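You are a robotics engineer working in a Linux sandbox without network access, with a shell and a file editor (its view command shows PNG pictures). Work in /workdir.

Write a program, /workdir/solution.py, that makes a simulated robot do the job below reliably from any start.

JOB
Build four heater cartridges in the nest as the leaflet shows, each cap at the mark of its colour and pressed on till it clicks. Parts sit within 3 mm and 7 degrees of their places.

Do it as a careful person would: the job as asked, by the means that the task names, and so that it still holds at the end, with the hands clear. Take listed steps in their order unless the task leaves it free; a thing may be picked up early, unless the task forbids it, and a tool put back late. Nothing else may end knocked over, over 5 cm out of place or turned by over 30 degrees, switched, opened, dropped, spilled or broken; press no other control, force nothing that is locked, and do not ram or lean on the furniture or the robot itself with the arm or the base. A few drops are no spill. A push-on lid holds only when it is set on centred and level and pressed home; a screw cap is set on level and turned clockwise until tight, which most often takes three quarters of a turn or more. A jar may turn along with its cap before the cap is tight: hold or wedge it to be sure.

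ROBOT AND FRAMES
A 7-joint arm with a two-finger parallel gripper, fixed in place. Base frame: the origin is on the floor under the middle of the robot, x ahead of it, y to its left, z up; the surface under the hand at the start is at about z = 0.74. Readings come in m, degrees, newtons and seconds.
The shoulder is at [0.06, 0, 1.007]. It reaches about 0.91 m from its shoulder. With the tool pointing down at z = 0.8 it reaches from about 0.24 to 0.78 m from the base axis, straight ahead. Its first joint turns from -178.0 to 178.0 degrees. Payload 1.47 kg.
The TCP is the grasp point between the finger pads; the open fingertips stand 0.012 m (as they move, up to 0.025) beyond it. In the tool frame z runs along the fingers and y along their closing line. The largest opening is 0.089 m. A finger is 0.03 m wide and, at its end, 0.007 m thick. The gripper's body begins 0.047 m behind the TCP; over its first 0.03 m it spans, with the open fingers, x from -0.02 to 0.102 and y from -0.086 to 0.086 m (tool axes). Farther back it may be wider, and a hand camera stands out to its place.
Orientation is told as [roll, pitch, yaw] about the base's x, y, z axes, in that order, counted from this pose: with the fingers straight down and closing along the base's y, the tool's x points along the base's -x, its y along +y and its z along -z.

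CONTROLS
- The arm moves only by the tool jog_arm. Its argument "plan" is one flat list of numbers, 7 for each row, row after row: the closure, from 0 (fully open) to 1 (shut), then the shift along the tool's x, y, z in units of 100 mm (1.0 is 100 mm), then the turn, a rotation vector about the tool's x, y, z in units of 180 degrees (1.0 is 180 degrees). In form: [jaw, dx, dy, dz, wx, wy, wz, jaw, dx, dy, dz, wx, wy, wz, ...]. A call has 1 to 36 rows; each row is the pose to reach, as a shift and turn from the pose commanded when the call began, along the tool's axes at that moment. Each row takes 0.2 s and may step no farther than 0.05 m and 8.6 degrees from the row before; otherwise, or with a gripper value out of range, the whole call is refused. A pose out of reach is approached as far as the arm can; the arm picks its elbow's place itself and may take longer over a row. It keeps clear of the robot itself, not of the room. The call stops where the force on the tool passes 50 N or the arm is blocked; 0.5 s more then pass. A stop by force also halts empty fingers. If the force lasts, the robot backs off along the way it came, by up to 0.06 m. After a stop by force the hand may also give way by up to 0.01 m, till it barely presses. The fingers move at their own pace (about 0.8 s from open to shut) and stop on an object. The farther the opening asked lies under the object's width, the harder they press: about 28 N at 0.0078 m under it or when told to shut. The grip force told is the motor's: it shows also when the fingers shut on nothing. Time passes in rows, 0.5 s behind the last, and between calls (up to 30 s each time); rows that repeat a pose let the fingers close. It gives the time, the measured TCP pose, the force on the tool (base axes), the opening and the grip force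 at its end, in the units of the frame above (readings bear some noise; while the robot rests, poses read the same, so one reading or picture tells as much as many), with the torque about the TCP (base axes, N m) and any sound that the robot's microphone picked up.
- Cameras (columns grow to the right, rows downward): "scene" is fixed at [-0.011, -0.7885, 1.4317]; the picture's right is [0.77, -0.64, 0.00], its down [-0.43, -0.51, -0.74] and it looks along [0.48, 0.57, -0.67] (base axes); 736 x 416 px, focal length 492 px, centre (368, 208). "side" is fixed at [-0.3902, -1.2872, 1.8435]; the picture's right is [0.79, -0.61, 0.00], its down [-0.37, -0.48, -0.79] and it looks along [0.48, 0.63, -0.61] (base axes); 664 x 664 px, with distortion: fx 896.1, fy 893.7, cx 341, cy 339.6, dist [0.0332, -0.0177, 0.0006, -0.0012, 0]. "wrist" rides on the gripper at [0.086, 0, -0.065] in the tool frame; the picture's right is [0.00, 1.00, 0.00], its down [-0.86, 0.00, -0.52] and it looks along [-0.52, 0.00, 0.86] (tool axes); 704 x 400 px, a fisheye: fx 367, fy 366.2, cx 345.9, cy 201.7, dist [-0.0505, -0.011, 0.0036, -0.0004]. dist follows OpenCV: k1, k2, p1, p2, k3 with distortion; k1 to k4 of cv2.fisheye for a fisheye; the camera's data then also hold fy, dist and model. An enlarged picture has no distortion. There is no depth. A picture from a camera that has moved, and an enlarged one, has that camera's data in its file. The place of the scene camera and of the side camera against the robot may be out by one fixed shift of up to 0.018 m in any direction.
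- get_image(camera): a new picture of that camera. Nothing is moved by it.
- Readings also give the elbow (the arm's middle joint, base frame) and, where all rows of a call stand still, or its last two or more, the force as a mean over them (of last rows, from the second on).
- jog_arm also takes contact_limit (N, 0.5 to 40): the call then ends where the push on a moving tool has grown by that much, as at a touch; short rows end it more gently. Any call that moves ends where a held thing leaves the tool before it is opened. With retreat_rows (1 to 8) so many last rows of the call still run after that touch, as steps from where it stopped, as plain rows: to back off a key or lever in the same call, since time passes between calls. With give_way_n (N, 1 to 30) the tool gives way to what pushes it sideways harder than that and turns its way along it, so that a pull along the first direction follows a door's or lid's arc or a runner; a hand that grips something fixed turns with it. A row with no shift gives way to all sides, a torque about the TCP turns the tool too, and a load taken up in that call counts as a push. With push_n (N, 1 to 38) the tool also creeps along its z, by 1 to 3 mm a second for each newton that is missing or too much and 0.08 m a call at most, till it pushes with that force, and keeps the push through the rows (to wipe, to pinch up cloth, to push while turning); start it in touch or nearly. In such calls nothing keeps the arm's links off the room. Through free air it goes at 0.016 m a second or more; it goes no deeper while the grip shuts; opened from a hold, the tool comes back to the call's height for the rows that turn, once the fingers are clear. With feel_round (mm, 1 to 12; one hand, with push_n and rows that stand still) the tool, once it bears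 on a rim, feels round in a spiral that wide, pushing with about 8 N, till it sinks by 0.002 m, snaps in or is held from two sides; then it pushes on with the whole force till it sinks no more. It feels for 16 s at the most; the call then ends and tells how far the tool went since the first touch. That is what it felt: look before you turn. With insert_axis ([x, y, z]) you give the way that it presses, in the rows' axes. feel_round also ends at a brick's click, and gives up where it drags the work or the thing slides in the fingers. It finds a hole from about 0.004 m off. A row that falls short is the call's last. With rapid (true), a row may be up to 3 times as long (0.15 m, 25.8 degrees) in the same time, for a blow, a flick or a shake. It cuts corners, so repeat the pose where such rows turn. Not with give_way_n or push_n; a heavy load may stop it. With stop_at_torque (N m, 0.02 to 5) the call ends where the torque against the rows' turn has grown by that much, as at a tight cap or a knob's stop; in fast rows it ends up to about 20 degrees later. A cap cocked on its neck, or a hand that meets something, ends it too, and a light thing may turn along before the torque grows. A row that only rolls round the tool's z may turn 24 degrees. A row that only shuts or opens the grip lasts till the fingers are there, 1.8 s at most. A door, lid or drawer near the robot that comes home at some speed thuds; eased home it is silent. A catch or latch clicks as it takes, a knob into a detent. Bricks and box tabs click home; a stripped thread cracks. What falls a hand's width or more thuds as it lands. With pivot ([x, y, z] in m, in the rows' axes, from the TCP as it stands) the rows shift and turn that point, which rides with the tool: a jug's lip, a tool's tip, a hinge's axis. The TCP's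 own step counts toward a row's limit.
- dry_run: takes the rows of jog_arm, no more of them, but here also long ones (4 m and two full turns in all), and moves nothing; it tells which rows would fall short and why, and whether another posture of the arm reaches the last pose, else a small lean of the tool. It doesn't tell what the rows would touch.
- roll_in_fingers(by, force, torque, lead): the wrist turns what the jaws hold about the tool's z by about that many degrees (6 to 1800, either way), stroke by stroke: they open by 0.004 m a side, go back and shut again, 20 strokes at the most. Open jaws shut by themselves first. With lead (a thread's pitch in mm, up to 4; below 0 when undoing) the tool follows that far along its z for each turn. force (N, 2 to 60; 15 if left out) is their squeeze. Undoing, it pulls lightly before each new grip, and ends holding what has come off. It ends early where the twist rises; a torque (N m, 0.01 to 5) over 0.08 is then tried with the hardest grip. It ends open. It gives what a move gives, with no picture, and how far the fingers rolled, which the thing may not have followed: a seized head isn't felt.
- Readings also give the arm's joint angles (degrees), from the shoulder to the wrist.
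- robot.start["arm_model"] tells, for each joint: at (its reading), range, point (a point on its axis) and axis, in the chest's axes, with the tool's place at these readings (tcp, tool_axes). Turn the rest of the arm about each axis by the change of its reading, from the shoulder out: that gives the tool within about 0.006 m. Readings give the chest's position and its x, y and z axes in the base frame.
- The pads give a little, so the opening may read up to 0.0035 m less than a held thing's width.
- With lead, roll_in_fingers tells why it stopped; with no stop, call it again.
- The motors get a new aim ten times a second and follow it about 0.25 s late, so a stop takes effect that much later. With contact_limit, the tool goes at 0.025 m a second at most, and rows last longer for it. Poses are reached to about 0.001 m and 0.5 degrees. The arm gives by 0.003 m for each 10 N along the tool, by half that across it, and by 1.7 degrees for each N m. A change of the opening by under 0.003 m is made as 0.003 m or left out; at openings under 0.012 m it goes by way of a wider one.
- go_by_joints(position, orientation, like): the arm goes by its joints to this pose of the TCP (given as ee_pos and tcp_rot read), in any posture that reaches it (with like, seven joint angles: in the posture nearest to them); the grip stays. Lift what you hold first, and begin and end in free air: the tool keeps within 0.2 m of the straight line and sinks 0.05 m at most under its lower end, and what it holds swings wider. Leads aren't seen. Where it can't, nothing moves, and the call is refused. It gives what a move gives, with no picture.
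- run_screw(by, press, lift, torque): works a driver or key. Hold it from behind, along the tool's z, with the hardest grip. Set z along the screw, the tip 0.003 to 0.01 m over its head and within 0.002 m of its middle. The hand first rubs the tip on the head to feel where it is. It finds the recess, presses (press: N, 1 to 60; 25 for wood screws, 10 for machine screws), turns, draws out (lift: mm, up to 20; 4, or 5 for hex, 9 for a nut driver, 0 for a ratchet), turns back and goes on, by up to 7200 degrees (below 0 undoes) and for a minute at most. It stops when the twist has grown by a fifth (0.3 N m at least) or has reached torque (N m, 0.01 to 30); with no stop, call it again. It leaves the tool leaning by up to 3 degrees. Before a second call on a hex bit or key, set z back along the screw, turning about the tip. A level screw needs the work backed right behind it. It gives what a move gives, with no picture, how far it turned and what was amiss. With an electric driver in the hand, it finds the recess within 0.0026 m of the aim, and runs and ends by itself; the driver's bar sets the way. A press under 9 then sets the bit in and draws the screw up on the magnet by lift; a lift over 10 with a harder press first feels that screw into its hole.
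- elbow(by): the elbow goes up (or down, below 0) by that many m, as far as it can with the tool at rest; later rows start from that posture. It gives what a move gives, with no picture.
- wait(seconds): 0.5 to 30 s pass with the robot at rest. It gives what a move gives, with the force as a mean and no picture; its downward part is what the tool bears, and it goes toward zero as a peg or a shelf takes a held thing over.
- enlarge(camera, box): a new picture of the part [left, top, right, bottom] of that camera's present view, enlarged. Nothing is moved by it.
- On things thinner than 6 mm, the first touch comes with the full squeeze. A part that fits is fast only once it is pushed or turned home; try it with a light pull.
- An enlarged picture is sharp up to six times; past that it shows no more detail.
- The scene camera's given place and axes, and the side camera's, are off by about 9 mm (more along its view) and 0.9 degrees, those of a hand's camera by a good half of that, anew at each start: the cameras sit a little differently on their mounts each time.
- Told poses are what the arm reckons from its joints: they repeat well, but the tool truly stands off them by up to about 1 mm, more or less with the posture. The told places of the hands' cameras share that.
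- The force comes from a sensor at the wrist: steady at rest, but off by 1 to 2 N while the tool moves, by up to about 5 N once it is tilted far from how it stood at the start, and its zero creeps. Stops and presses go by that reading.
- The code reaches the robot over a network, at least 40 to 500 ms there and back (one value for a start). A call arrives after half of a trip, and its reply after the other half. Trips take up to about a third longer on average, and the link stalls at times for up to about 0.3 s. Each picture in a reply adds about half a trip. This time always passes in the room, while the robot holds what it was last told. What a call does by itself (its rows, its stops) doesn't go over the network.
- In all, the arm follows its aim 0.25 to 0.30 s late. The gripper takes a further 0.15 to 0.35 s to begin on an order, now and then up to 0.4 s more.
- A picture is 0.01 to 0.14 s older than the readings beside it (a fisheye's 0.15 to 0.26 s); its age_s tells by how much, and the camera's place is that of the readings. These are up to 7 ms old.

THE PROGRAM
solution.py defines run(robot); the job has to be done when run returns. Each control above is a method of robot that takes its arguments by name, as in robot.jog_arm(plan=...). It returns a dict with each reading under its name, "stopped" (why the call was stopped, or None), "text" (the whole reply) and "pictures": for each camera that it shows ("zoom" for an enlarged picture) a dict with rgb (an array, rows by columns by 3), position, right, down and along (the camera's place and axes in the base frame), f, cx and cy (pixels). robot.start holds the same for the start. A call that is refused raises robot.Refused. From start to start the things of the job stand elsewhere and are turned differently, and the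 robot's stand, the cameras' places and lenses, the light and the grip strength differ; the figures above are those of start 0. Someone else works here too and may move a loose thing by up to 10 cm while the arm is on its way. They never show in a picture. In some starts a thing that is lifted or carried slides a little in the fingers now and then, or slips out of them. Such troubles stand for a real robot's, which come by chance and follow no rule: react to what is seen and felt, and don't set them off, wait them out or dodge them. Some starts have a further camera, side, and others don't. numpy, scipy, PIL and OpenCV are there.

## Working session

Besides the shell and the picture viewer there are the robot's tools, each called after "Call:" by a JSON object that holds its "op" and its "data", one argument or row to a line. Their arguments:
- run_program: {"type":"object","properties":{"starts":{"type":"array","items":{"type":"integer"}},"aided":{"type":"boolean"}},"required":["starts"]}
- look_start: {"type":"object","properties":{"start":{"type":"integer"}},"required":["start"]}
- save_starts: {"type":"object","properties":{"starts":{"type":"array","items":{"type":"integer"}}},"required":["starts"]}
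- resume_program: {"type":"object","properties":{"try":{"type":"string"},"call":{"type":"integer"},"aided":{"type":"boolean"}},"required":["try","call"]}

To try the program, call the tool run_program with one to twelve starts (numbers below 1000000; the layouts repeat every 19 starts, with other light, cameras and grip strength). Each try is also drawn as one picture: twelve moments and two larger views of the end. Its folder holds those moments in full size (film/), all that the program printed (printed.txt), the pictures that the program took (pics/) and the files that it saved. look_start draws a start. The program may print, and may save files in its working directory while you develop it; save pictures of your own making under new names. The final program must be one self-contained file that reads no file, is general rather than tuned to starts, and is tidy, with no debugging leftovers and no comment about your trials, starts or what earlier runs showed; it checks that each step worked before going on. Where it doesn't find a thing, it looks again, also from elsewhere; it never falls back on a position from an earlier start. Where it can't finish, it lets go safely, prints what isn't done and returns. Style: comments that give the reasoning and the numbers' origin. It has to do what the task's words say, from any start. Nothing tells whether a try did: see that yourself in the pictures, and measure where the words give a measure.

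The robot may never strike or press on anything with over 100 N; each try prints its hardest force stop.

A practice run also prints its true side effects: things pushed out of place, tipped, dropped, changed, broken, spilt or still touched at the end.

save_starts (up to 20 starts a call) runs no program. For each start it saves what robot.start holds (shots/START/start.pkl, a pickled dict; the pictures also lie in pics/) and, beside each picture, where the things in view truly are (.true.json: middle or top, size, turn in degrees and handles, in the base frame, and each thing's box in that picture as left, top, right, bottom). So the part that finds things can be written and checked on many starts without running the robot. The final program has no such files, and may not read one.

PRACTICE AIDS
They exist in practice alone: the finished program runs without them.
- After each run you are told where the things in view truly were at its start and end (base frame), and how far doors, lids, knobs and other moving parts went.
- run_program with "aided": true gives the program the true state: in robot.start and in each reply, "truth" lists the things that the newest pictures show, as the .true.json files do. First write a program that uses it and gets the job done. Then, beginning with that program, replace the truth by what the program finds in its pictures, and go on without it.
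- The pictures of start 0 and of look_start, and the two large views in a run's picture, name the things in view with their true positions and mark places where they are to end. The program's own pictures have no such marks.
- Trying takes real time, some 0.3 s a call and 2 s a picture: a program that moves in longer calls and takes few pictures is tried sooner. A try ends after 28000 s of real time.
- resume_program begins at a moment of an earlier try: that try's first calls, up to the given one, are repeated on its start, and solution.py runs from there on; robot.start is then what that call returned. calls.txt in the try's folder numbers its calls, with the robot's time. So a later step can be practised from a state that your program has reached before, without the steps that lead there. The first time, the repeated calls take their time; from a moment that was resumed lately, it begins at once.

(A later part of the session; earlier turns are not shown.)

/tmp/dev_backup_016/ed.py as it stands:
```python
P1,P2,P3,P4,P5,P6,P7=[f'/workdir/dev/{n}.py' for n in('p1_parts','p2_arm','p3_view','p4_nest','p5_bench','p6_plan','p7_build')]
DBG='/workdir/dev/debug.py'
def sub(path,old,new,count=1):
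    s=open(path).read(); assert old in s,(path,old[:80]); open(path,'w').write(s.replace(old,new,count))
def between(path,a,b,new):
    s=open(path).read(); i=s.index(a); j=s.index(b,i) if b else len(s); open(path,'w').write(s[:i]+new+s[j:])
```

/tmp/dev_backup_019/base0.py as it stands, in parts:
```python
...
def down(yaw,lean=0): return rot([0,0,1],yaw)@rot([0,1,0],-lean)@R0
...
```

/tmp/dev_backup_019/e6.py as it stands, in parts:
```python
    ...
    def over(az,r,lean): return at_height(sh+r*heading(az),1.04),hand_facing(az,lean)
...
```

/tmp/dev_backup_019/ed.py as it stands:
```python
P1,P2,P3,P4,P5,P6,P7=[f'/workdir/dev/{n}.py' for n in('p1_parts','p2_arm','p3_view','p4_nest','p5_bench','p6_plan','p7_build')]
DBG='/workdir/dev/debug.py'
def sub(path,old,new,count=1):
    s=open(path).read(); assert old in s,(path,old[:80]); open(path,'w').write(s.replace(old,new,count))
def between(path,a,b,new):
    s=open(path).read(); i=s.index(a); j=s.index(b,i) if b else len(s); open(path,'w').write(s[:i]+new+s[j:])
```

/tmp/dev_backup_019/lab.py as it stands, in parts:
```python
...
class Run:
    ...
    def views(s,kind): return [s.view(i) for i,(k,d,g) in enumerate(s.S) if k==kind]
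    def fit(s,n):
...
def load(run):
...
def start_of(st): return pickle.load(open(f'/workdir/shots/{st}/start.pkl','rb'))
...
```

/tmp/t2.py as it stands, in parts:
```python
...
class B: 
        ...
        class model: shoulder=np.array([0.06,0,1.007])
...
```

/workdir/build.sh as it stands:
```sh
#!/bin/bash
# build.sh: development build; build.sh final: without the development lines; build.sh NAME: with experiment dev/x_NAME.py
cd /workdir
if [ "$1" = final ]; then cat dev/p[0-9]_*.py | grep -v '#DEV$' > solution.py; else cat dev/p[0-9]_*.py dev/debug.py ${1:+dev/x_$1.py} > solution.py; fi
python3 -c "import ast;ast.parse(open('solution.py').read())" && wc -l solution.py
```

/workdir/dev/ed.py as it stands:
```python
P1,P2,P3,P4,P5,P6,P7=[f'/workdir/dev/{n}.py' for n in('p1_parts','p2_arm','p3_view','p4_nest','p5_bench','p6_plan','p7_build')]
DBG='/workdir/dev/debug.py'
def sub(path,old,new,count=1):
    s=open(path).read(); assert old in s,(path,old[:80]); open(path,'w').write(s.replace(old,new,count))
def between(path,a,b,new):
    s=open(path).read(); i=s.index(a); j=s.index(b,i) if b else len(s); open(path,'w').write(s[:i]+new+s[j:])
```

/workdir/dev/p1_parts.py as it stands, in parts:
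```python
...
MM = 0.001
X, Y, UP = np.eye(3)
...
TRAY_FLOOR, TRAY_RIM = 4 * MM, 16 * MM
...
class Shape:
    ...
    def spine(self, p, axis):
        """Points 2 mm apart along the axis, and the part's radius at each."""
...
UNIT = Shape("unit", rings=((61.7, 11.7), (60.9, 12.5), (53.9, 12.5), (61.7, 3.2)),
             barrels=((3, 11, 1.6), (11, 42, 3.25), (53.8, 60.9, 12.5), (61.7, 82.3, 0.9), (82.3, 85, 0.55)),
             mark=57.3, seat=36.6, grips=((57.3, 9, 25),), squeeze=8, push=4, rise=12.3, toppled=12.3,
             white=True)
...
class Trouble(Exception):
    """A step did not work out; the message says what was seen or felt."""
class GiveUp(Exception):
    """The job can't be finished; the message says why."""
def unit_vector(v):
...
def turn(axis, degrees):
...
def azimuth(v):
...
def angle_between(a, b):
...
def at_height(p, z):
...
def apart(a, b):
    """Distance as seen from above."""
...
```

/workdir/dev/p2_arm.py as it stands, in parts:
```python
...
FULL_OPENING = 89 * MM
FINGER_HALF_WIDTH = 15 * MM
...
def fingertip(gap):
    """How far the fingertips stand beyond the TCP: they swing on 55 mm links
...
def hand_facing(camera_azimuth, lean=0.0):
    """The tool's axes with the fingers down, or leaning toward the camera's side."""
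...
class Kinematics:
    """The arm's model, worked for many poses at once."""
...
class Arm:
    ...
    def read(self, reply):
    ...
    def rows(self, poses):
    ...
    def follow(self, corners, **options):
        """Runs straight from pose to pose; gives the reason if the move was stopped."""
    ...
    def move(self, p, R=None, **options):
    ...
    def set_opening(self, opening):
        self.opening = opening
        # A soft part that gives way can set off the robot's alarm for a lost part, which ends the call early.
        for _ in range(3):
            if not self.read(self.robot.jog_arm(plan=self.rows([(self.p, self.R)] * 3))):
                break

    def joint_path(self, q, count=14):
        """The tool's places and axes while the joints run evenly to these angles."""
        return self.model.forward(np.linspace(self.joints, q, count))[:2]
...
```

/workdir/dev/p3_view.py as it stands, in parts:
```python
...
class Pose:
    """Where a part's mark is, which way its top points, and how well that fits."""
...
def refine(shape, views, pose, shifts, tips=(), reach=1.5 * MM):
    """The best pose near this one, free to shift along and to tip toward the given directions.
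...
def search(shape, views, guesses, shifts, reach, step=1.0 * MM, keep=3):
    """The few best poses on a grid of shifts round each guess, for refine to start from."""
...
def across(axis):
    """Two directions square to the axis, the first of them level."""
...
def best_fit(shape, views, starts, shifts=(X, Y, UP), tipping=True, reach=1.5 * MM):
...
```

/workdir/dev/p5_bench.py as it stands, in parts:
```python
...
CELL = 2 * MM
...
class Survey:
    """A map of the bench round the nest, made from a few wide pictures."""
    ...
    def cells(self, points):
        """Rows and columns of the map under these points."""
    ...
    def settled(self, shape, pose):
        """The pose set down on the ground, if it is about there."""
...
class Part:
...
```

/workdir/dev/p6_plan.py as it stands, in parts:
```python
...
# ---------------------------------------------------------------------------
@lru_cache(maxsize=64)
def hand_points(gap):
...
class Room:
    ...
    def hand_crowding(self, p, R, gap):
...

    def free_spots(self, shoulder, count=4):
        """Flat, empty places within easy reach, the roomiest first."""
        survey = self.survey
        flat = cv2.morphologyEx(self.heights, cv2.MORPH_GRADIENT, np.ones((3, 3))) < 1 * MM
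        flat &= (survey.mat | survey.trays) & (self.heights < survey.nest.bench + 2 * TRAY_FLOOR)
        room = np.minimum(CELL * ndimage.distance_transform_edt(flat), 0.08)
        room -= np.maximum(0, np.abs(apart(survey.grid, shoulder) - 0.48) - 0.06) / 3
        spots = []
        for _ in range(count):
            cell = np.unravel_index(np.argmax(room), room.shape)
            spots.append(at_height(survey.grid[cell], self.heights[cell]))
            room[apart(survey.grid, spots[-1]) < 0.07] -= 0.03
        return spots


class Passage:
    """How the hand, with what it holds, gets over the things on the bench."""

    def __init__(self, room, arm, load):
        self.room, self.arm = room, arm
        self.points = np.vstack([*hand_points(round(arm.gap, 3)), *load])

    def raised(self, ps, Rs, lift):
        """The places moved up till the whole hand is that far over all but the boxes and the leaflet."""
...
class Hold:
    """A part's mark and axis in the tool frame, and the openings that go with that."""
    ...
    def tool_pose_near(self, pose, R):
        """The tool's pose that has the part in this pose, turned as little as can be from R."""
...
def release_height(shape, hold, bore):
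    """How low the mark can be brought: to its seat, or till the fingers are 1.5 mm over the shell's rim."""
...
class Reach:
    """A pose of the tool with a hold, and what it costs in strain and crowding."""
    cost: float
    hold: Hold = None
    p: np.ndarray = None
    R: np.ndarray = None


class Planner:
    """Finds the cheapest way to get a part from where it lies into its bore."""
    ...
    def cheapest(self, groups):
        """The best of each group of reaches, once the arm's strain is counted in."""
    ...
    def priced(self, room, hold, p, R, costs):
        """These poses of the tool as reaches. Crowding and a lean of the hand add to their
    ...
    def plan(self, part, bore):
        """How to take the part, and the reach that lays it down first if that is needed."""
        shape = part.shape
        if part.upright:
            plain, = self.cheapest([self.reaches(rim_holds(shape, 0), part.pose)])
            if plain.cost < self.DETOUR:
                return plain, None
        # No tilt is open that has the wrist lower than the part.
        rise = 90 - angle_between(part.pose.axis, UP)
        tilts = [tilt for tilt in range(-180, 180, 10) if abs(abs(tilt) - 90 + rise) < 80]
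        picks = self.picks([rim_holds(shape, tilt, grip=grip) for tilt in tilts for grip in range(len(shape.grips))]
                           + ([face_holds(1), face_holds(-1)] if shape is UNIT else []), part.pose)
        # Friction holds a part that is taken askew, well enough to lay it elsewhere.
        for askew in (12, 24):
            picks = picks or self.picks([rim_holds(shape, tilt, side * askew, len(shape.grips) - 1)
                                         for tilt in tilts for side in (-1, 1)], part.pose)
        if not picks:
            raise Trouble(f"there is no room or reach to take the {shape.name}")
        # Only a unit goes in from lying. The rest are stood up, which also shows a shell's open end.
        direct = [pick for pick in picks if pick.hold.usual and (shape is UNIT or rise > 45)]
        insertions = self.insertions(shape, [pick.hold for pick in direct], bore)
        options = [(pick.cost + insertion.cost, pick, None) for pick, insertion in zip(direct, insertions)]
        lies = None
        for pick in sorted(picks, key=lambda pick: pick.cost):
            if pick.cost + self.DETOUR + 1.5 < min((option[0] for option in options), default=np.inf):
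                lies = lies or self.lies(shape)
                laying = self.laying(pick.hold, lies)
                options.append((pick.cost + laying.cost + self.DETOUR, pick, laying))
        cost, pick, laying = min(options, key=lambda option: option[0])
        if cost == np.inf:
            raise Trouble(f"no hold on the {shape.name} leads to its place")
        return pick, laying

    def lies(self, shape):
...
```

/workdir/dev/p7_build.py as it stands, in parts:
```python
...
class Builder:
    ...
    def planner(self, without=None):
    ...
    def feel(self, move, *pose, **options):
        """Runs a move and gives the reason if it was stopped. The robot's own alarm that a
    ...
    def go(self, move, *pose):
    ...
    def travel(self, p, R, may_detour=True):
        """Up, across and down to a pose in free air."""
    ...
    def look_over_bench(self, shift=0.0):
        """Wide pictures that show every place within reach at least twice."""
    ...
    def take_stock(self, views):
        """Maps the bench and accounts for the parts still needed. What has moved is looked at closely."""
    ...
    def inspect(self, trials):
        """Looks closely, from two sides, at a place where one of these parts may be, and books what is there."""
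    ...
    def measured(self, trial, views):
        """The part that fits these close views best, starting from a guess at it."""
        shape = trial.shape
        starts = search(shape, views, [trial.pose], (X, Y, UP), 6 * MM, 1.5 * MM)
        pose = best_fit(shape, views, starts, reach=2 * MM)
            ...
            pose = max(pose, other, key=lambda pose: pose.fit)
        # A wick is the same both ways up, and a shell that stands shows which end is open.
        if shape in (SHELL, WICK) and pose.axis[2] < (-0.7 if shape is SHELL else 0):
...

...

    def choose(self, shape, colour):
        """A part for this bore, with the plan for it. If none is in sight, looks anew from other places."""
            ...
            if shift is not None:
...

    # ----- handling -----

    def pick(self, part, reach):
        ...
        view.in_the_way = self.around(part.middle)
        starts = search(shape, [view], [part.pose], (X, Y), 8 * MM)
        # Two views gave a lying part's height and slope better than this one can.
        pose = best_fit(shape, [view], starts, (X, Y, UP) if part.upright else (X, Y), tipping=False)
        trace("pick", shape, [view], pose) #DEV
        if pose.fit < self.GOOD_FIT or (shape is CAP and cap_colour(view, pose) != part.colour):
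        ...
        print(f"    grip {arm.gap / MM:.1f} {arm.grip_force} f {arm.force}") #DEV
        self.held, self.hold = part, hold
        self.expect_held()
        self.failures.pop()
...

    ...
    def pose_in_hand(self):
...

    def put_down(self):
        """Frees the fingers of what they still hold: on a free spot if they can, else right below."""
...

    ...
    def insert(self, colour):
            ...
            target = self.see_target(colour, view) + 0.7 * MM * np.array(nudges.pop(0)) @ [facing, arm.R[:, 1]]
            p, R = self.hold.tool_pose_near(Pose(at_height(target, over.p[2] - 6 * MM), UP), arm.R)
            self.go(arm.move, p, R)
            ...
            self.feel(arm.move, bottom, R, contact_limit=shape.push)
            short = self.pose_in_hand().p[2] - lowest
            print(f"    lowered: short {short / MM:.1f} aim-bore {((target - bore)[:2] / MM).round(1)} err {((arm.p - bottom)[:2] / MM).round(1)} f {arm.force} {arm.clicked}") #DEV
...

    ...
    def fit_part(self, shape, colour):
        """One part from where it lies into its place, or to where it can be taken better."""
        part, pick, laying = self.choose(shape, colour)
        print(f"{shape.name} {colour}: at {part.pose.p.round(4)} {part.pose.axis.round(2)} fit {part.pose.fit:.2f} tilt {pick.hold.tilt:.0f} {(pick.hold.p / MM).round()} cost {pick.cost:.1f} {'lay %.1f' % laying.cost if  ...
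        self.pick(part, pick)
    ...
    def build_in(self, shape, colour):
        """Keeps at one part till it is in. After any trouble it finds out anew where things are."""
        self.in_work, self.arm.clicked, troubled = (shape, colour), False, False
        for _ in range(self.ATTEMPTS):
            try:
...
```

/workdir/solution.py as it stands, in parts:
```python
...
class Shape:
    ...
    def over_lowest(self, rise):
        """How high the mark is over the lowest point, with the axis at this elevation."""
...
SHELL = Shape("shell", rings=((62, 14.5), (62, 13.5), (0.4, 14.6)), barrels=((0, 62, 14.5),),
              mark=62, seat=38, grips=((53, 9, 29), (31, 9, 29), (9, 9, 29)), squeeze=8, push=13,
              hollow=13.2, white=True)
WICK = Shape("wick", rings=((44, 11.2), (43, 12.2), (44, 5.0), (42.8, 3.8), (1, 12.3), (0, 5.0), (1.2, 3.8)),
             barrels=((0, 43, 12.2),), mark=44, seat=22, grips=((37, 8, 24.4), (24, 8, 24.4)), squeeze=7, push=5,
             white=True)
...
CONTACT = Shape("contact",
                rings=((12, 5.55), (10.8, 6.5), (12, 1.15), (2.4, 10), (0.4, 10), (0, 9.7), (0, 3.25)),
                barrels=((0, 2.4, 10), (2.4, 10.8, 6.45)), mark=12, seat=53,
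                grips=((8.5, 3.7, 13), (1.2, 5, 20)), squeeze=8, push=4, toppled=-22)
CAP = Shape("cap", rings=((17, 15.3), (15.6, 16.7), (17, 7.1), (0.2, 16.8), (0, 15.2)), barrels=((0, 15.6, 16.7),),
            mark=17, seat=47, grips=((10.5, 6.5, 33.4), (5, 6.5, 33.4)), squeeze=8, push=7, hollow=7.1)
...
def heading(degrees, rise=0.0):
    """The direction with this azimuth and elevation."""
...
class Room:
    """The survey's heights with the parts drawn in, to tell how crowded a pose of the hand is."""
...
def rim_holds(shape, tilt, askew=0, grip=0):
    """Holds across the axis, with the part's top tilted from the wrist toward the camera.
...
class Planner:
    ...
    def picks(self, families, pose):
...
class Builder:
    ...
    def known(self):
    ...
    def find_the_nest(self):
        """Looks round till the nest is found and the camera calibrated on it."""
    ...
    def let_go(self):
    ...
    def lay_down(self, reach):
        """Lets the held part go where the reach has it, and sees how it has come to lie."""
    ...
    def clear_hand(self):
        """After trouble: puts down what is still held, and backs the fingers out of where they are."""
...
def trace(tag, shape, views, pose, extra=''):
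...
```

```bash
cd /workdir && cat > /tmp/e.py <<'EOF'
exec(open('/workdir/dev/ed.py').read())
# 1 wick overshoot
sub(P2,'''        # A soft part that gives way can set off the robot's alarm for a lost part, which ends the call early.
        for _ in range(3):
            if not self.read(self.robot.jog_arm(plan=self.rows([(self.p, self.R)] * 3))):
                break
''','''        # A soft part that gives way can set off the robot's alarm for a lost part, which ends the call early.
        # The jaws can also overshoot into it; they come back with the next call, and it needs time to follow.
        for _ in range(5):
            stopped = self.read(self.robot.jog_arm(plan=self.rows([(self.p, self.R)] * 3)))
            if not stopped and self.gap > opening - 1.5 * MM:
                break
''')
# 2 pick
sub(P7,'''        starts = search(shape, [view], [part.pose], (X, Y), 8 * MM)
        # Two views gave a lying part's height and slope better than this one can.
        pose = best_fit(shape, [view], starts, (X, Y, UP) if part.upright else (X, Y), tipping=False)
''','''        if part.upright:
            pose = best_fit(shape, [view], search(shape, [view], [part.pose], (X, Y), 8 * MM), tipping=False)
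        else:
            # Two views gave a lying part's height and slope better than this one can.
            guesses = [Pose(part.pose.p, turn(UP, angle) @ part.pose.axis) for angle in (0, -3, 3)]
            pose = max((refine(shape, [view], start, (X, Y), across(start.axis)[:1])
                        for start in search(shape, [view], guesses, (X, Y), 8 * MM, keep=5)), key=lambda pose: pose.fit)
''')
sub(P7,'''        self.held, self.hold = part, hold
''','''        # The pads centre the part between them; in their plane it is where the arm has really got to.
        place, axis = np.where(Y, [hold.p, hold.axis], [pose.p - arm.p, pose.axis] @ arm.R)
        self.held, self.hold = part, replace(hold, p=place, axis=unit_vector(axis))
''')
sub(P7,'''        # A wick is the same both ways up, and''','''        # The fit is good to about a degree, and what stands on its end stands plumb.
        if abs(pose.axis[2]) > np.cos(np.radians(3)):
            pose.axis = np.sign(pose.axis[2]) * UP
        # A wick is the same both ways up, and''')
# 3 settle
between(P7,'''            p, R = self.hold.tool_pose_near(Pose(at_height(target, over.p[2] - 6 * MM), UP), arm.R)''','''            short = self''','''            p, R = self.hold.tool_pose_near(Pose(at_height(target, over.p[2] - 5 * MM), UP), arm.R)
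            self.go(arm.move, p, R)
            # Play in the joints leaves the part's foot up to 1 mm off. That is taken out on the way down.
            for _ in range(2):
                held = self.pose_in_hand()
                print(f"    foot {((held.p - shape.below * held.axis - target)[:2] / MM).round(2)}") #DEV
                self.go(arm.move, arm.p + at_height(target - held.p + shape.below * held.axis, -2 * MM))
            held = self.pose_in_hand(); print(f"    foot {((held.p - shape.below * held.axis - target)[:2] / MM).round(2)}") #DEV
            lowest = release_height(shape, self.hold, bore)
            on_seat = lowest < bore[2] + (shape.seat + 1) * MM
            bottom = arm.p - (self.pose_in_hand().p[2] - lowest + 2 * MM * on_seat) * UP
            self.feel(arm.move, bottom, contact_limit=shape.push)
''')
# 4 rake
between(P6,'''    def free_spots(self''','''class Passage''','''    def openness(self, shoulder):
        """For each place, how far the flat and empty ground round it goes; less where it is hard to reach."""
        survey = self.survey
        flat = cv2.morphologyEx(self.heights, cv2.MORPH_GRADIENT, np.ones((3, 3))) < 1 * MM
        flat &= (survey.mat | survey.trays) & (self.heights < survey.nest.bench + 2 * TRAY_FLOOR)
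        return (np.minimum(CELL * ndimage.distance_transform_edt(flat), 0.08)
                - np.maximum(0, np.abs(apart(survey.grid, shoulder) - 0.48) - 0.06) / 3)

    def free_spots(self, shoulder, count=4):
        """Places to lay a part down, the roomiest first."""
        grid, room, spots = self.survey.grid, self.openness(shoulder), []
        for _ in range(count):
            cell = np.unravel_index(np.argmax(room), room.shape)
            spots.append(at_height(grid[cell], self.heights[cell]))
            room[apart(grid, spots[-1]) < 0.07] -= 0.03
        return spots


''')
sub(P6,'''    p: np.ndarray = None
    R: np.ndarray = None
''','''    p: np.ndarray = None
    R: np.ndarray = None
    onward: np.ndarray = None       # for raking, the way that the hand goes from there
''')
sub(P6,'''        """How to take the part, and the reach that lays it down first if that is needed."""''','''        """How to take the part, if there is a way, and the reach that lays it down first if that is needed."""''')
sub(P6,'''        if not picks:
            raise Trouble(f"there is no room or reach to take the {shape.name}")
''','')
sub(P6,'''        cost, pick, laying = min(options, key=lambda option: option[0])
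        if cost == np.inf:
            raise Trouble(f"no hold on the {shape.name} leads to its place")
        return pick, laying
''','''        return min((option for option in options if option[0] < np.inf), key=lambda option: option[0],
                   default=(np.inf, None, None))[1:]
''')
open(P6,'a').write('''
    def raking(self, part):
        """The reach that has the low edge of the shut, leaning fingers over the back of a
        part, from where they can draw it into the open."""
        shape, axis, room = part.shape, part.pose.axis, self.room
        points, radii = shape.spine(part.pose.p, axis)
        points, radii = points[radii > 0.6 * shape.radius], radii[radii > 0.6 * shape.radius]
        middle, half_heights = points.mean(0), radii * np.linalg.norm(axis[:2])
        bottom, top = (points[:, 2] - half_heights).min(), (points[:, 2] + half_heights).max()
        openness, reaches = room.openness(self.model.shoulder), []
        edge = Hold(np.array([-FINGER_HALF_WIDTH, 0, fingertip(0)]), UP, 0, 0)
        R = np.array([hand_facing(facing, lean) for facing in range(0, 360, 30) for lean in (25, 45, 65)])
        for way in map(heading, range(0, 360, 20)):
            path = room.survey.cells(points + np.linspace(0, RAKE_STROKE, 8)[:, None, None] * way)
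            # A mean rise of 2 mm along the way costs as much as 20 mm less room at its end.
            rise = np.maximum(room.grown[6 * MM] + room.survey.floor - bottom, 0)[path].mean()
            cost = rise / (2 * MM) - openness[path][-1].mean() / (20 * MM) + np.abs(R[:, :, 1] @ way)
            back = ((middle - points) @ way + radii * np.linalg.norm(np.cross(way, axis))).max()
            # Behind the part is best. Under a higher wall the edge has to make do with its top.
            for behind, price in ((back + 3 * MM, 0), (back / 2, 2), (0, 3)):
                p = at_height(middle - behind * way, top + 8 * MM) - R @ edge.p
                costs = cost + price + room.hand_crowding(p + RAKE_STROKE * way, R, 0)
                reaches += [replace(reach, onward=way) for reach in self.priced(room, edge, p, R, costs)]
        reaches.sort(key=lambda reach: reach.cost)
        return self.cheapest([reaches[:600]])[0], top + 8 * MM - bottom
''')
sub(P6,'''@lru_cache(maxsize=64)''','''RAKE_STROKE = 44 * MM       # frees a part by a finger's width and more


@lru_cache(maxsize=64)''')
between(P7,'''    def choose(self''','''    # ----- handling''','''    def on_hand(self, shape, colour):
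        """The loose parts that would do for this bore. If none is in sight, looks anew from other places."""
        for shift in (None, 0.06, -0.06, 0):
            if shift is not None:
                self.take_stock(self.look_over_bench(shift))
            parts = [part for part in self.loose if part.shape is shape and part.colour in ("", colour)]
            if parts:
                return parts
        raise GiveUp("none is to be seen")

''')
sub(P7,'''    def put_down(self):''','''    def rake(self, part):
        """Draws a part that is wedged in somewhere into the open, and sees how it has come to lie."""
        arm = self.arm
        reach, depth = self.planner(without=part).raking(part)
        if reach.cost == np.inf:
            raise Trouble(f"there is no room or reach to get at the {part.shape.name}")
        print(f"rake {part.shape.name} at {part.pose.p.round(4)} {part.pose.axis.round(2)} way {reach.onward.round(2)} cost {reach.cost:.1f} lean {angle_between(reach.R[:, 2], -UP):.0f} facing {azimuth(reach.R[:, 2]):.0f} depth {depth / MM:.0f}") #DEV
        self.failures.append(reach)     # a second go shall be a different one
        arm.set_opening(0)
        self.travel(reach.p, reach.R)
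        self.loose.remove(part)
        unloaded, lowest = arm.force, reach.p[2] - depth + 4 * MM
        # The edge feels its way down whatever is there, to 4 mm over the ground. Pressed on by
        # 1 mm, which is 3 N, it takes the part along by friction if it doesn't get behind it.
        for _ in range(11):
            if (arm.force - unloaded)[2] < 2 and arm.p[2] > lowest + 1 * MM:
                if arm.move(at_height(arm.p, lowest), contact_limit=2):
                    arm.move(arm.p - 1 * MM * UP)
            print(f"    edge {(arm.p[2] - lowest) / MM + 4:.1f} f {(arm.force - unloaded).round(1)}") #DEV
            if arm.move(arm.p + RAKE_STROKE / 11 * reach.onward, contact_limit=10):
                break
        moved = replace(part, pose=Pose(part.pose.p + 0.7 * at_height(arm.p - reach.p, 0), part.pose.axis))
        self.go(arm.move, arm.p + (depth + 10 * MM) * UP)
        arm.set_opening(FULL_OPENING)
        if not self.inspect([moved]):
            raise Trouble(f"the {part.shape.name} did not come along with the fingers")

    def put_down(self):''')
sub(P7,'''        part, pick, laying = self.choose(shape, colour)
''','''        parts = self.on_hand(shape, colour)
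        for part in parts:
            pick, laying = self.planner(without=part).plan(part, self.nest.bores[colour])
            if pick:
                break
        else:
            self.rake(parts[0])
            return
''')
sub(P7,'''        self.in_work, self.arm.clicked, troubled = (shape, colour), False, False
''','''        self.in_work, self.failures, self.arm.clicked, troubled = (shape, colour), [], False, False
''')
EOF
python3 /tmp/e.py && cat > /tmp/t48.py <<'EOF'
exec(open('/workdir/dev/lab.py').read())
r=Run('020_start48')
V,nest=load('020_start48')
sv=r.views('survey')
first=Survey(sv[:11],nest)
S=Survey(sv[-11:],nest,first)
sh,vs,pose=r.fit(110)
part=Part(sh,S.settled(sh,pose))
P=Planner(Kinematics(start_of(10)),S,[],[])
t=time.time(); print(P.plan(part,nest.bores['red']),time.time()-t)
t=time.time(); re,d=P.raking(part); print(re,d,time.time()-t)
sh,vs,pose=r.fit(71); view=vs[0]; pp=r.fit(2)[2]; pp=S.settled(UNIT,pp)
guesses = [Pose(pp.p, turn(UP, angle) @ pp.axis) for angle in (0, -3, 3)]
for start in search(sh, [view], guesses, (X, Y), 8 * MM, keep=5): print(start, refine(sh, [view], start, (X, Y), across(start.axis)[:1]))
EOF
python3 /tmp/t48.py 2>&1 | grep -v Warn
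```

```text
(None, None) 1.7170987129211426
Reach(cost=-1.0546012185760931, hold=Hold(p=array([-0.015 ,  0.    ,  0.0243]), axis=array([0., 0., 1.]), width=0, opening=0, cost=0.0, usual=False), p=array([0.4672, 0.1304, 0.7956]), R=array([[ 0.4532, -0.866 ,  0.2113],
       [-0.7849, -0.5   , -0.366 ],
       [ 0.4226,  0.    , -0.9063]]), onward=array([-0.5  ,  0.866,  0.   ])) 0.0274644720764603 0.2808048725128174
Pose(p=array([ 0.8449, -0.0181,  0.7538]), axis=array([ 0.0273, -0.973 ,  0.2291]), fit=0.6810499877929688) Pose(p=array([ 0.8444, -0.0186,  0.7538]), axis=array([ 0.0282, -0.973 ,  0.2291]), fit=0.5991141357421875)
Pose(p=array([ 0.8429, -0.0181,  0.7538]), axis=array([-0.0236, -0.9731,  0.2291]), fit=0.5889661865234375) Pose(p=array([ 0.8444, -0.0186,  0.7538]), axis=array([ 0.028 , -0.9731,  0.2287]), fit=0.5996568603515625)
Pose(p=array([ 0.8449, -0.0111,  0.7538]), axis=array([ 0.0273, -0.973 ,  0.2291]), fit=0.4936693725585938) Pose(p=array([ 0.8445, -0.0105,  0.7538]), axis=array([ 0.0284, -0.973 ,  0.2291]), fit=0.54561376953125)
Pose(p=array([ 0.8459, -0.0181,  0.7538]), axis=array([-0.0236, -0.9731,  0.2291]), fit=0.43514984130859374) Pose(p=array([ 0.8444, -0.0186,  0.7538]), axis=array([ 0.0281, -0.9731,  0.2287]), fit=0.5995724487304688)
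Pose(p=array([ 0.8379, -0.0191,  0.7538]), axis=array([ 0.0273, -0.973 ,  0.2291]), fit=0.42727175903320314) Pose(p=array([ 0.8444, -0.0186,  0.7538]), axis=array([ 0.0282, -0.973 ,  0.2291]), fit=0.5994236450195313)
```

```bash
cd /workdir && cat > /tmp/e.py <<'EOF'
exec(open('/workdir/dev/ed.py').read())
between(P7,'''            pose = max((refine(shape, [view], start, (X, Y), across''','''        trace("pick"''','''            poses = [refine(shape, [view], start, (X, Y), across(start.axis)[:1])
                     for start in search(shape, [view], guesses, (X, Y), 8 * MM, keep=5)]
            # A long outline fits nearly as well when shifted along itself, so each mm of shift costs 0.01.
            pose = max(poses, key=lambda pose: pose.fit - 0.01 * apart(pose.p, part.pose.p) / MM)
''')
EOF
python3 /tmp/e.py; cat > dev/x_wedge.py <<'EOF'

# experiment: wedge parts against walls, then get them out again
_rng = np.random.default_rng()
def _wall_spot(self, part, kind):
    room = Room(self.survey, [p for p in self.known() if p is not part]); S = self.survey; sh = self.arm.model.shoulder
    h = S.heights - S.nest.bench
    flat = cv2.morphologyEx(room.heights, cv2.MORPH_GRADIENT, np.ones((3, 3))) < 1 * MM
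    flat &= (S.mat | S.trays) & (room.heights < S.nest.bench + 2 * TRAY_FLOOR)
    d, (ri, ci) = ndimage.distance_transform_edt(flat, return_indices=True); d = d * CELL
    hh = ndimage.maximum_filter(h, 9)[ri, ci]; isPart = ndimage.maximum_filter(room.heights - S.heights, 7)[ri, ci] > 0.001
    r = apart(S.grid, sh)
    want = 0.045 if part.shape in (UNIT, SHELL) else 0.024
    ok = (np.abs(d - want) < 0.003) & (r > 0.36) & (r < 0.68) & ~isPart & (S.grid[..., 0] > 0.1)
    inside = S.trays
    sel = {'in': ok & inside, 'corner': ok & inside, 'out': ok & ~inside & (np.abs(hh - 0.016) < 0.002), 'nest': ok & (np.abs(hh - 0.03) < 0.002)}[kind]
    cells = np.argwhere(sel)
    if not len(cells): return None
    if kind == 'corner':
        lab = ndimage.label(S.trays)[0]; cs = np.array(ndimage.center_of_mass(S.trays, lab, lab[sel]))
        far = np.linalg.norm(cells - cs, axis=1); i = np.argsort(-far)[_rng.integers(6)]
        c = tuple(cells[i]); way = unit_vector(at_height(S.grid[c] - S.grid[tuple(cs[i].astype(int))], 0))
        n = unit_vector(at_height(S.grid[ri[c], ci[c]] - S.grid[c], 0)); t = np.cross(UP, n); way = unit_vector(n + np.sign(t @ way) * t)
    else:
        c = tuple(cells[_rng.integers(len(cells))]); way = unit_vector(at_height(S.grid[ri[c], ci[c]] - S.grid[c], 0))
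    return at_height(S.grid[c], S.heights[c]), way
def _wedge(self, part, kind, rise):
    arm = self.arm; shape = part.shape
    ws = _wall_spot(self, part, kind)
    if ws is None: print('no wall', kind); return None
    spot, way = ws
    P = self.planner(without=part)
    fam = [rim_holds(shape, t, grip=len(shape.grips) - 1) for t in ((0,) if rise == 90 else (40, 60, -30) if part.upright else (60, 70, 80, 90))]
    best = None
    for pick in P.picks(fam, part.pose):
        lies = [(spot, Pose(spot + shape.over_lowest(rise) * UP, heading(a, rise)), _rng.uniform(0, 2)) for a in range(0, 360, 30)]
        lay = P.laying(pick.hold, lies)
        if lay.cost < np.inf and (best is None or lay.cost + pick.cost < best[0]): best = lay.cost + pick.cost, pick, lay
    if not best: print('no way to wedge'); return None
    self.pick(part, best[1]); lay = best[2]
    self.travel(lay.p + 25 * MM * UP, lay.R); self.feel(arm.move, lay.p, lay.R, contact_limit=3)
    part = replace(self.held, pose=self.pose_in_hand()); self.let_go()
    arm.set_opening(0)
    a = azimuth(way); out = azimuth(spot - arm.model.shoulder)
    f = min((a + 90, a - 90), key=lambda f: abs((f - out + 180) % 360 - 180)); R = hand_facing(f)
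    back = (0.045 if shape in (UNIT, SHELL) else shape.radius + 0.008) + 0.01
    p = spot - back * way + (fingertip(0) + 3 * MM) * UP
    self.travel(p + 0.04 * UP, R)
    if not arm.move(p, R, contact_limit=3): arm.move(p + 0.1 * way, R, contact_limit=1.5)
    end = arm.p; arm.move(arm.p - 4 * MM * way); arm.move(arm.p + 0.05 * UP); arm.set_opening(FULL_OPENING)
    guess = at_height(end + (7 * MM + shape.radius) * way, spot[2] + 0.01)
    t = Part(shape, Pose(guess + shape.to_middle * part.pose.axis, part.pose.axis))
    if not self.inspect([t]): self.take_stock(self.look_over_bench())
    return min((p for p in self.loose if p.shape is shape), key=lambda p: apart(p.middle, guess))
def _build(self):
    self.take_stock(self.find_the_nest())
    self.in_work = (CONTACT, 'red')
    cases = [(CONTACT, 'corner', 90), (CONTACT, 'in', -22), (CONTACT, 'out', -22), (CONTACT, 'nest', 90), (CONTACT, 'nest', -22), (CONTACT, 'corner', -22),
             (CAP, 'corner', 0), (CAP, 'out', 0), (CAP, 'nest', 90), (UNIT, 'nest', 12.3), (UNIT, 'out', 12.3), (SHELL, 'in', 0), (WICK, 'corner', 0), (WICK, 'nest', 0)]
    for i in _rng.permutation(len(cases))[:8]:
        shape, kind, rise = cases[i]; self.failures = []
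        try:
            cand = [p for p in self.loose if p.shape is shape and (p.upright or shape is UNIT)]
            if not cand: continue
            part = _wedge(self, cand[-1], kind, rise)
            if not part: continue
            pick, laying = self.planner(without=part).plan(part, self.nest.bores['red'])
            print('CASE', shape.name, kind, rise, 'axis', part.pose.axis.round(2), 'pick', pick and round(pick.cost, 1))
            before = part.middle
            self.rake(part); part = self.loose[0]
            pick, laying = self.planner(without=part).plan(part, self.nest.bores['red'])
            print('RAKED', shape.name, ((part.middle - before) / MM).round(), 'axis', part.pose.axis.round(2), 'pick', pick and round(pick.cost, 1))
            if pick and laying: self.pick(part, pick); self.lay_down(laying); print('LAID', self.loose[0].pose.axis.round(2))
        except Trouble as t:
            print('trouble', t); self.clear_hand(); self.take_stock(self.look_over_bench())
Builder.build = _build
EOF
./build.sh wedge && python3 -c "import ast;ast.parse(open('/workdir/solution.py').read())"; du -sh runs; df -h /workdir | tail -1
```

```text
2010 solution.py
5.3G	runs
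/dev/vda        252G  7.1G   75G   9% /
```

Call:
{"op": "run_program", "data": {
  "starts": [0,2,5,12],
  "aided": true
}}

```text
start 0: the program ran to its end; ended at 494 s after 306 calls; force stops 0; side effects: none; picture: runs/021_start0/film.png
truly, at the start (base frame, m): large shell middle [0.473, 0.223, 0.775], turned -97.0 degrees; large wick middle [0.397, 0.232, 0.766], turned -97.0 degrees; large unit middle [0.435, -0.156, 0.75], turned -172.0 degrees; brass contact middle [0.359, -0.436, 0.75], turned -90.0 degrees; large shell middle [0.47, 0.169, 0.775], turned -97.0 degrees; large wick middle [0.387, 0.179, 0.766], turned -97.0 degrees; large unit middle [0.375, -0.304, 0.75], turned -101.0 degrees; brass contact middle [0.351, -0.49, 0.75], turned -90.0 degrees; large shell middle [0.456, 0.116, 0.775], turned -97.0 degrees; large wick middle [0.378, 0.126, 0.766], turned -97.0 degrees; large unit middle [0.408, -0.235, 0.75], turned 43.0 degrees; brass contact middle [0.355, -0.544, 0.75], turned -90.0 degrees; large shell middle [0.455, 0.062, 0.775], turned -97.0 degrees; large wick middle [0.378, 0.072, 0.766], turned -97.0 degrees; large unit middle [0.561, -0.306, 0.75], turned 179.0 degrees; brass contact middle [0.356, -0.598, 0.75], turned -90.0 degrees
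truly, at the end (base frame, m): large shell middle [0.473, 0.223, 0.775], turned -97.0 degrees; large wick middle [0.397, 0.232, 0.766], turned -97.0 degrees; large unit middle [0.435, -0.156, 0.75], turned -172.0 degrees; brass contact middle [0.359, -0.436, 0.75], turned -90.0 degrees; large shell middle [0.47, 0.169, 0.775], turned -97.0 degrees; large wick middle [0.387, 0.179, 0.766], turned -97.0 degrees; large unit middle [0.375, -0.304, 0.75], turned -101.0 degrees; brass contact middle [0.351, -0.49, 0.75], turned -90.0 degrees; large shell middle [0.456, 0.116, 0.775], turned -97.0 degrees; large wick middle [0.378, 0.126, 0.766], turned -97.0 degrees; large unit middle [0.408, -0.235, 0.75], turned 43.0 degrees; brass contact middle [0.355, -0.544, 0.75], turned -90.0 degrees; large shell middle [0.455, 0.062, 0.775], turned -97.0 degrees; large wick middle [0.378, 0.072, 0.766], turned -97.0 degrees; large unit middle [0.583, -0.132, 0.75], turned 94.0 degrees; brass contact middle [0.356, -0.598, 0.75], turned -90.0 degrees
4 Not done: the green cartridge lacks its shell, wick, unit, contact, cap.
Not done: the blue cartridge lacks its shell, wick, unit, contact, cap. [429s cpu 76s 462 MB]

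start 2: the program ran to its end; ended at 437 s after 281 calls; force stops 0; side effects: none; picture: runs/021_start2/film.png
truly, at the start (base frame, m): large shell middle [0.517, 0.352, 0.775], turned -62.0 degrees; large wick middle [0.45, 0.315, 0.766], turned -62.0 degrees; large unit middle [0.316, -0.1, 0.75], turned 9.0 degrees; brass contact middle [0.37, -0.336, 0.75], turned -101.0 degrees; large shell middle [0.545, 0.306, 0.775], turned -62.0 degrees; large wick middle [0.472, 0.266, 0.766], turned -62.0 degrees; large unit middle [0.596, -0.097, 0.75], turned -145.0 degrees; brass contact middle [0.352, -0.387, 0.75], turned -101.0 degrees; large shell middle [0.565, 0.255, 0.775], turned -62.0 degrees; large wick middle [0.496, 0.218, 0.766], turned -62.0 degrees; large unit middle [0.599, -0.196, 0.75], turned 60.0 degrees; brass contact middle [0.346, -0.441, 0.75], turned -101.0 degrees; large shell middle [0.596, 0.211, 0.775], turned -62.0 degrees; large wick middle [0.527, 0.173, 0.766], turned -62.0 degrees; large unit middle [0.661, -0.462, 0.75], turned -159.0 degrees; brass contact middle [0.337, -0.494, 0.75], turned -101.0 degrees
truly, at the end (base frame, m): large shell middle [0.517, 0.352, 0.775], turned -62.0 degrees; large wick middle [0.326, 0.469, 0.762], turned -25.0 degrees; large unit middle [0.316, -0.1, 0.75], turned 9.0 degrees; brass contact middle [0.37, -0.336, 0.75], turned -101.0 degrees; large shell middle [0.545, 0.306, 0.775], turned -62.0 degrees; large wick middle [0.472, 0.266, 0.766], turned -62.0 degrees; large unit middle [0.303, 0.378, 0.75], turned 61.0 degrees; brass contact middle [0.352, -0.387, 0.75], turned -101.0 degrees; large shell middle [0.565, 0.255, 0.775], turned -62.0 degrees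; large wick middle [0.496, 0.218, 0.766], turned -62.0 degrees; large unit middle [0.599, -0.196, 0.75], turned 60.0 degrees; brass contact middle [0.346, -0.441, 0.75], turned -101.0 degrees; large shell middle [0.596, 0.211, 0.775], turned -62.0 degrees; large wick middle [0.527, 0.173, 0.766], turned -62.0 degrees; large unit middle [0.661, -0.462, 0.75], turned -159.0 degrees; brass contact middle [0.337, -0.494, 0.75], turned -101.0 degrees
4 Not done: the green cartridge lacks its shell, wick, unit, contact, cap.
Not done: the blue cartridge lacks its shell, wick, unit, contact, cap. [383s cpu 50s 376 MB]

start 5: the program ran to its end; ended at 295 s after 186 calls; force stops 0; side effects: none; picture: runs/021_start5/film.png
truly, at the start (base frame, m): large shell middle [0.454, 0.34, 0.775], turned -76.0 degrees; large wick middle [0.38, 0.322, 0.766], turned -76.0 degrees; large unit middle [0.591, -0.09, 0.75], turned 87.0 degrees; brass contact middle [0.353, -0.276, 0.75], turned -97.0 degrees; large shell middle [0.47, 0.289, 0.775], turned -76.0 degrees; large wick middle [0.388, 0.269, 0.766], turned -76.0 degrees; large unit middle [0.683, -0.423, 0.75], turned 116.0 degrees; brass contact middle [0.339, -0.329, 0.75], turned -97.0 degrees; large shell middle [0.475, 0.234, 0.775], turned -76.0 degrees; large wick middle [0.399, 0.216, 0.766], turned -76.0 degrees; large unit middle [0.559, -0.164, 0.75], turned -32.0 degrees; brass contact middle [0.337, -0.383, 0.75], turned -97.0 degrees; large shell middle [0.494, 0.183, 0.775], turned -76.0 degrees; large wick middle [0.418, 0.165, 0.766], turned -76.0 degrees; large unit middle [0.375, -0.568, 0.75], turned -53.0 degrees; brass contact middle [0.331, -0.437, 0.75], turned -97.0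 degrees
truly, at the end (base frame, m): large shell middle [0.454, 0.341, 0.775], turned -77.0 degrees; large wick middle [0.384, 0.478, 0.762], turned -15.0 degrees; large unit middle [0.591, -0.09, 0.75], turned 87.0 degrees; brass contact middle [0.353, -0.276, 0.75], turned -97.0 degrees; large shell middle [0.47, 0.289, 0.775], turned -77.0 degrees; large wick middle [0.389, 0.269, 0.766], turned -77.0 degrees; large unit middle [0.683, -0.423, 0.75], turned 116.0 degrees; brass contact middle [0.339, -0.329, 0.75], turned -97.0 degrees; large shell middle [0.476, 0.235, 0.775], turned -77.0 degrees; large wick middle [0.399, 0.216, 0.766], turned -77.0 degrees; large unit middle [0.559, -0.164, 0.75], turned -32.0 degrees; brass contact middle [0.337, -0.383, 0.75], turned -97.0 degrees; large shell middle [0.494, 0.184, 0.775], turned -77.0 degrees; large wick middle [0.418, 0.165, 0.766], turned -77.0 degrees; large unit middle [0.375, -0.568, 0.75], turned -53.0 degrees; brass contact middle [0.331, -0.437, 0.75], turned -97.0 degrees
4 Not done: the green cartridge lacks its shell, wick, unit, contact, cap.
Not done: the blue cartridge lacks its shell, wick, unit, contact, cap. [320s cpu 39s 379 MB]

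start 12: the program ran to its end; ended at 305 s after 217 calls; force stops 0; side effects: none; picture: runs/021_start12/film.png
truly, at the start (base frame, m): large shell middle [0.228, 0.552, 0.775], turned -42.0 degrees; large wick middle [0.177, 0.495, 0.766], turned -42.0 degrees; large unit middle [0.415, 0.194, 0.75], turned 87.0 degrees; brass contact middle [0.612, -0.036, 0.75], turned -40.0 degrees; large shell middle [0.27, 0.518, 0.775], turned -42.0 degrees; large wick middle [0.214, 0.456, 0.766], turned -42.0 degrees; large unit middle [0.637, 0.197, 0.75], turned 38.0 degrees; brass contact middle [0.649, -0.076, 0.75], turned -40.0 degrees; large shell middle [0.306, 0.477, 0.775], turned -42.0 degrees; large wick middle [0.253, 0.419, 0.766], turned -42.0 degrees; large unit middle [0.438, 0.089, 0.75], turned -57.0 degrees; brass contact middle [0.694, -0.107, 0.75], turned -40.0 degrees; large shell middle [0.35, 0.446, 0.775], turned -42.0 degrees; large wick middle [0.298, 0.387, 0.766], turned -42.0 degrees; large unit middle [0.568, 0.336, 0.75], turned -159.0 degrees; brass contact middle [0.736, -0.141, 0.75], turned -40.0 degrees
truly, at the end (base frame, m): large shell middle [0.228, 0.552, 0.775], turned -42.0 degrees; large wick middle [0.177, 0.495, 0.766], turned -42.0 degrees; large unit middle [0.415, 0.194, 0.75], turned 87.0 degrees; brass contact middle [0.617, -0.039, 0.75], turned -40.0 degrees; large shell middle [0.27, 0.518, 0.775], turned -42.0 degrees; large wick middle [0.214, 0.456, 0.766], turned -42.0 degrees; large unit middle [0.556, 0.03, 0.75], turned -180.0 degrees; brass contact middle [0.654, -0.079, 0.75], turned -40.0 degrees; large shell middle [0.306, 0.477, 0.775], turned -42.0 degrees; large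 wick middle [0.253, 0.419, 0.766], turned -42.0 degrees; large unit middle [0.438, 0.089, 0.75], turned -57.0 degrees; brass contact middle [0.698, -0.11, 0.75], turned -40.0 degrees; large shell middle [0.35, 0.446, 0.775], turned -42.0 degrees; large wick middle [0.298, 0.387, 0.766], turned -42.0 degrees; large unit middle [0.568, 0.336, 0.75], turned -159.0 degrees; brass contact middle [0.74, -0.144, 0.75], turned -40.0 degrees
4 Not done: the green cartridge lacks its shell, wick, unit, contact, cap.
Not done: the blue cartridge lacks its shell, wick, unit, contact, cap. [310s cpu 35s 375 MB]
```

```bash
cd /workdir && for s in 0 2 5 12; do echo == $s; grep -E "CASE|RAKED|LAID|trouble|^no |^rake|STOP|heard|edge" runs/021_start$s/log.txt | cut -c1-150 | awk '/edge/{printf "%s(%s) ", $2, $NF; e=1; next} {if(e) print ""; e=0; print}'; done
```

```text
== 0
way(wedge) way(wedge) way(wedge) way(wedge) way(wedge) 
CASE unit nest 12.3 axis [-0.87 -0.45  0.21] pick 2.7
rake unit at [ 0.5465 -0.1657  0.7532] [-0.87 -0.45  0.21] way [0.5  0.87 0.  ] cost -1.6 lean 25 facing 60 depth 34
18.8(1.5]) 18.7(3.1]) 19.3(4.2]) 19.3(4.9]) 19.8(5.1]) 20.1(5.2]) 20.6(6.5]) 20.7(6.4]) 21.0(7.6]) 21.2(9.2]) 21.4(9.1]) 
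RAKED unit [23. 27. -0.] axis [-0.97 -0.11  0.21] pick 2.3
way(wedge) 
CASE cap nest 90 axis [0. 0. 1.] pick 1.2
rake cap at [ 0.5633 -0.3631  0.757 ] [0. 0. 1.] way [-0.94  0.34  0.  ] cost 0.3 lean 45 facing -30 depth 24
16.7(2.4]) 16.9(2.7]) 16.9(]) 17.0(2.8]) 17.0(3.2]) 13.7(1.8]) 11.7(2.3]) 11.6(2.7]) 11.4(2.4]) 11.5(2.2]) 11.6(]) 
RAKED cap [-63.  10.   0.] axis [-0. -0. -1.] pick 2.7
    heard thud 418.4
    STOP 418.4 the held thing left the tool; the commanded pose is now the measured one
trouble the cap is not in the fingers
== 2
way(wedge) way(wedge) 
CASE unit out 12.3 axis [ 0.84 -0.5   0.21] pick 2.3
rake unit at [0.335  0.3463 0.7528] [ 0.84 -0.5   0.21] way [-0.5   0.87  0.  ] cost -2.9 lean 25 facing 120 depth 34
21.1(2.4]) 21.0(2.9]) 21.7(3.3]) 21.9(]) 22.5(]) 22.6(5.9]) 22.8(6.2]) 23.1(7.3]) 23.6(7.9]) 24.4(]) 24.6(9.5]) 
RAKED unit [-19.  24.   0.] axis [ 0.95 -0.21  0.21] pick 0.9
CASE cap nest 90 axis [0. 0. 1.] pick 0.1
rake cap at [ 0.4354 -0.1907  0.7568] [0. 0. 1.] way [-0.17 -0.98  0.  ] cost -1.0 lean 25 facing -120 depth 24
15.9(2.4]) 15.9(2.6]) 16.6(3.4]) 17.1(5.1]) 17.6(4.4]) 17.1(4.8]) 17.3(4.2]) 16.0(2.3]) 15.5(2.3]) 16.1(4.1]) 16.7(]) 
RAKED cap [ -2. -14.   0.] axis [0. 0. 1.] pick 0.1
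way(wedge) way(wedge) 
CASE wick corner 0 axis [-0.5  -0.87  0.  ] pick 0.5
rake wick at [ 0.4287 -0.3844  0.7561] [-0.5  -0.87  0.  ] way [-0.94  0.34  0.  ] cost -0.6 lean 25 facing -30 depth 33
4.0(0.1]) 4.3(]) 3.9(0.1]) 3.8(-0.1]) 4.1(-0.1]) 3.8(-0.2]) 3.8(-0.2]) 3.5(]) 3.6(-0.4]) 3.9(0.1]) 3.9(-0.2]) 
RAKED wick [-39.  17.  -0.] axis [0.51 0.86 0.  ] pick 1.3
LAID [0. 0. 1.]
way(wedge) == 5
way(wedge) way(wedge) 
CASE wick corner 0 axis [-0.87  0.5   0.  ] pick 1.2
rake wick at [0.3527 0.3297 0.757 ] [-0.87  0.5   0.  ] way [1. 0. 0.] cost -0.8 lean 25 facing 0 depth 32
16.3(1.2]) 15.6(1.2]) 14.6(]) 13.9(]) 13.1(1.4]) 12.2(-0.2]) 10.3(0.6]) 9.8(0.8]) 9.2(-0.1]) 8.0(1.2]) 7.3(0.4]) 
RAKED wick [34. 18.  0.] axis [ 0.88 -0.47  0.  ] pick 2.0
LAID [0. 0. 1.]
way(wedge) way(wedge) way(wedge) way(wedge) way(wedge) == 12
CASE cap nest 90 axis [0. 0. 1.] pick 0.0
rake cap at [0.467  0.3685 0.7567] [0. 0. 1.] way [-0.77  0.64  0.  ] cost -1.0 lean 25 facing -30 depth 24
4.9(0.2]) 3.7(]) 5.1(2.1]) 3.9(]) 4.3(1.1]) 4.4(0.9]) 4.9(1.6]) 4.2(-0.1]) 4.0(-0.1]) 4.7(1.5]) 4.7(0.5]) 
RAKED cap [-37.  25.   0.] axis [0. 0. 1.] pick 0.1
way(wedge) way(wedge) way(wedge) way(wedge) way(wedge) 
no wall in
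CASE unit out 12.3 axis [0.57 0.8  0.21] pick 2.4
rake unit at [0.5982 0.0336 0.7526] [0.57 0.8  0.21] way [-0.77  0.64  0.  ] cost -0.7 lean 25 facing -30 depth 34
16.7(2.5]) 15.9(2.3]) 14.6(]) 12.6(]) 10.5(]) 8.6(2.2]) 7.0(2.1]) 5.0(2.2]) 3.6(]) 3.9(]) 4.0(0.1]) 
RAKED unit [-34.   8.   0.] axis [-0.13  0.97  0.21] pick 2.1
```

```bash
cd /workdir && grep -A22 "RAKED cap" runs/021_start0/log.txt | cut -c1-150; python3 - <<'EOF'
import numpy as np
np.set_printoptions(suppress=True,linewidth=200,precision=4)
R=np.loadtxt('runs/021_start0/reads.txt')
print(R[(R[:,0]>395)&(R[:,0]<421)][:,[0,1,2,3,4,5,6,14,15,16,17,18]])
EOF
grep -n "inspect cap\|pick cap" runs/021_start0/log.txt
```

```text
RAKED cap [-63.  10.   0.] axis [-0. -0. -1.] pick 2.7
  #12 t406 pick cap fit 0.54 p [ 0.5009 -0.3525  0.7386] off-vertical 179.8 
    grip 32.7 22.0 f [-0.97  0.19  0.1 ]
    heard thud 418.4
    STOP 418.4 the held thing left the tool; the commanded pose is now the measured one
trouble the cap is not in the fingers
  #13 t489 inspect cap fit 0.89 p [0.3847 0.3635 0.757 ] off-vertical 0.0 
stock shell:0.70,0.68,0.68,0.56 wick:0.70,0.69,0.68,0.68 unit:0.58,0.57,0.54,0.56 contact:0.61,0.64,0.65,0.61 cap:0.89,0.77,0.71,0.64 29s nest [ 0.492
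Not done: the red cartridge lacks its shell, wick, unit, contact, cap.
Not done: the yellow cartridge lacks its shell, wick, unit, contact, cap.
Not done: the green cartridge lacks its shell, wick, unit, contact, cap.
Not done: the blue cartridge lacks its shell, wick, unit, contact, cap.
[[ 399.6       0.454    -0.3956    1.04      0.       23.      134.8      -0.5       0.5      -0.2       0.0456    0.    ]
 [ 403.3       0.4927   -0.362     0.8454   -0.1      60.     -130.       -1.1       0.1      -0.2       0.0456    0.    ]
 [ 404.4       0.4922   -0.3621    0.8021   -0.2      60.     -130.1      -0.9       0.5      -0.4       0.0456    0.    ]
 [ 405.8       0.4922   -0.3621    0.8025   -0.2      60.     -130.1      -1.1       0.2      -0.4       0.0456    0.1   ]
 [ 407.7       0.4937   -0.3618    0.7882   -0.3      59.9    -130.6      -0.5       0.1      -0.4       0.0456    0.    ]
 [ 409.5       0.4926   -0.3624    0.7672   -0.2      59.9    -130.1      -0.9       0.2       0.        0.0456    0.    ]
 [ 411.4       0.4926   -0.3625    0.7673   -0.2      59.9    -130.1      -0.9       0.1       0.1       0.0327   22.    ]
 [ 412.6       0.4927   -0.3627    0.8033   -0.1      59.9    -130.1      -0.8       0.5      -0.1       0.0327   21.4   ]
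 [ 414.4       0.4933   -0.3627    0.9673   -0.2      59.9    -130.1      -0.9       0.3      -0.8       0.0327   21.6   ]
 [ 418.4       0.3014    0.4147    0.9547    0.2     -30.2     -30.1      -0.3       0.2      -0.4       0.0247    0.1   ]
 [ 419.7       0.3016    0.4145    0.9547    0.2     -30.1     -30.1      -0.4       0.3      -0.4       0.0247    0.1   ]]
32:  #9 t304 pick cap fit 0.92 p [ 0.4175 -0.4369  0.7618] off-vertical 0.0 
34:  #10 t346 inspect cap fit 0.74 p [ 0.5633 -0.3631  0.757 ] off-vertical 0.0 
48:  #11 t392 inspect cap fit 0.85 p [ 0.5004 -0.3526  0.7386] off-vertical 180.0 
50:  #12 t406 pick cap fit 0.54 p [ 0.5009 -0.3525  0.7386] off-vertical 179.8 
55:  #13 t489 inspect cap fit 0.89 p [0.3847 0.3635 0.757 ] off-vertical 0.0 
```

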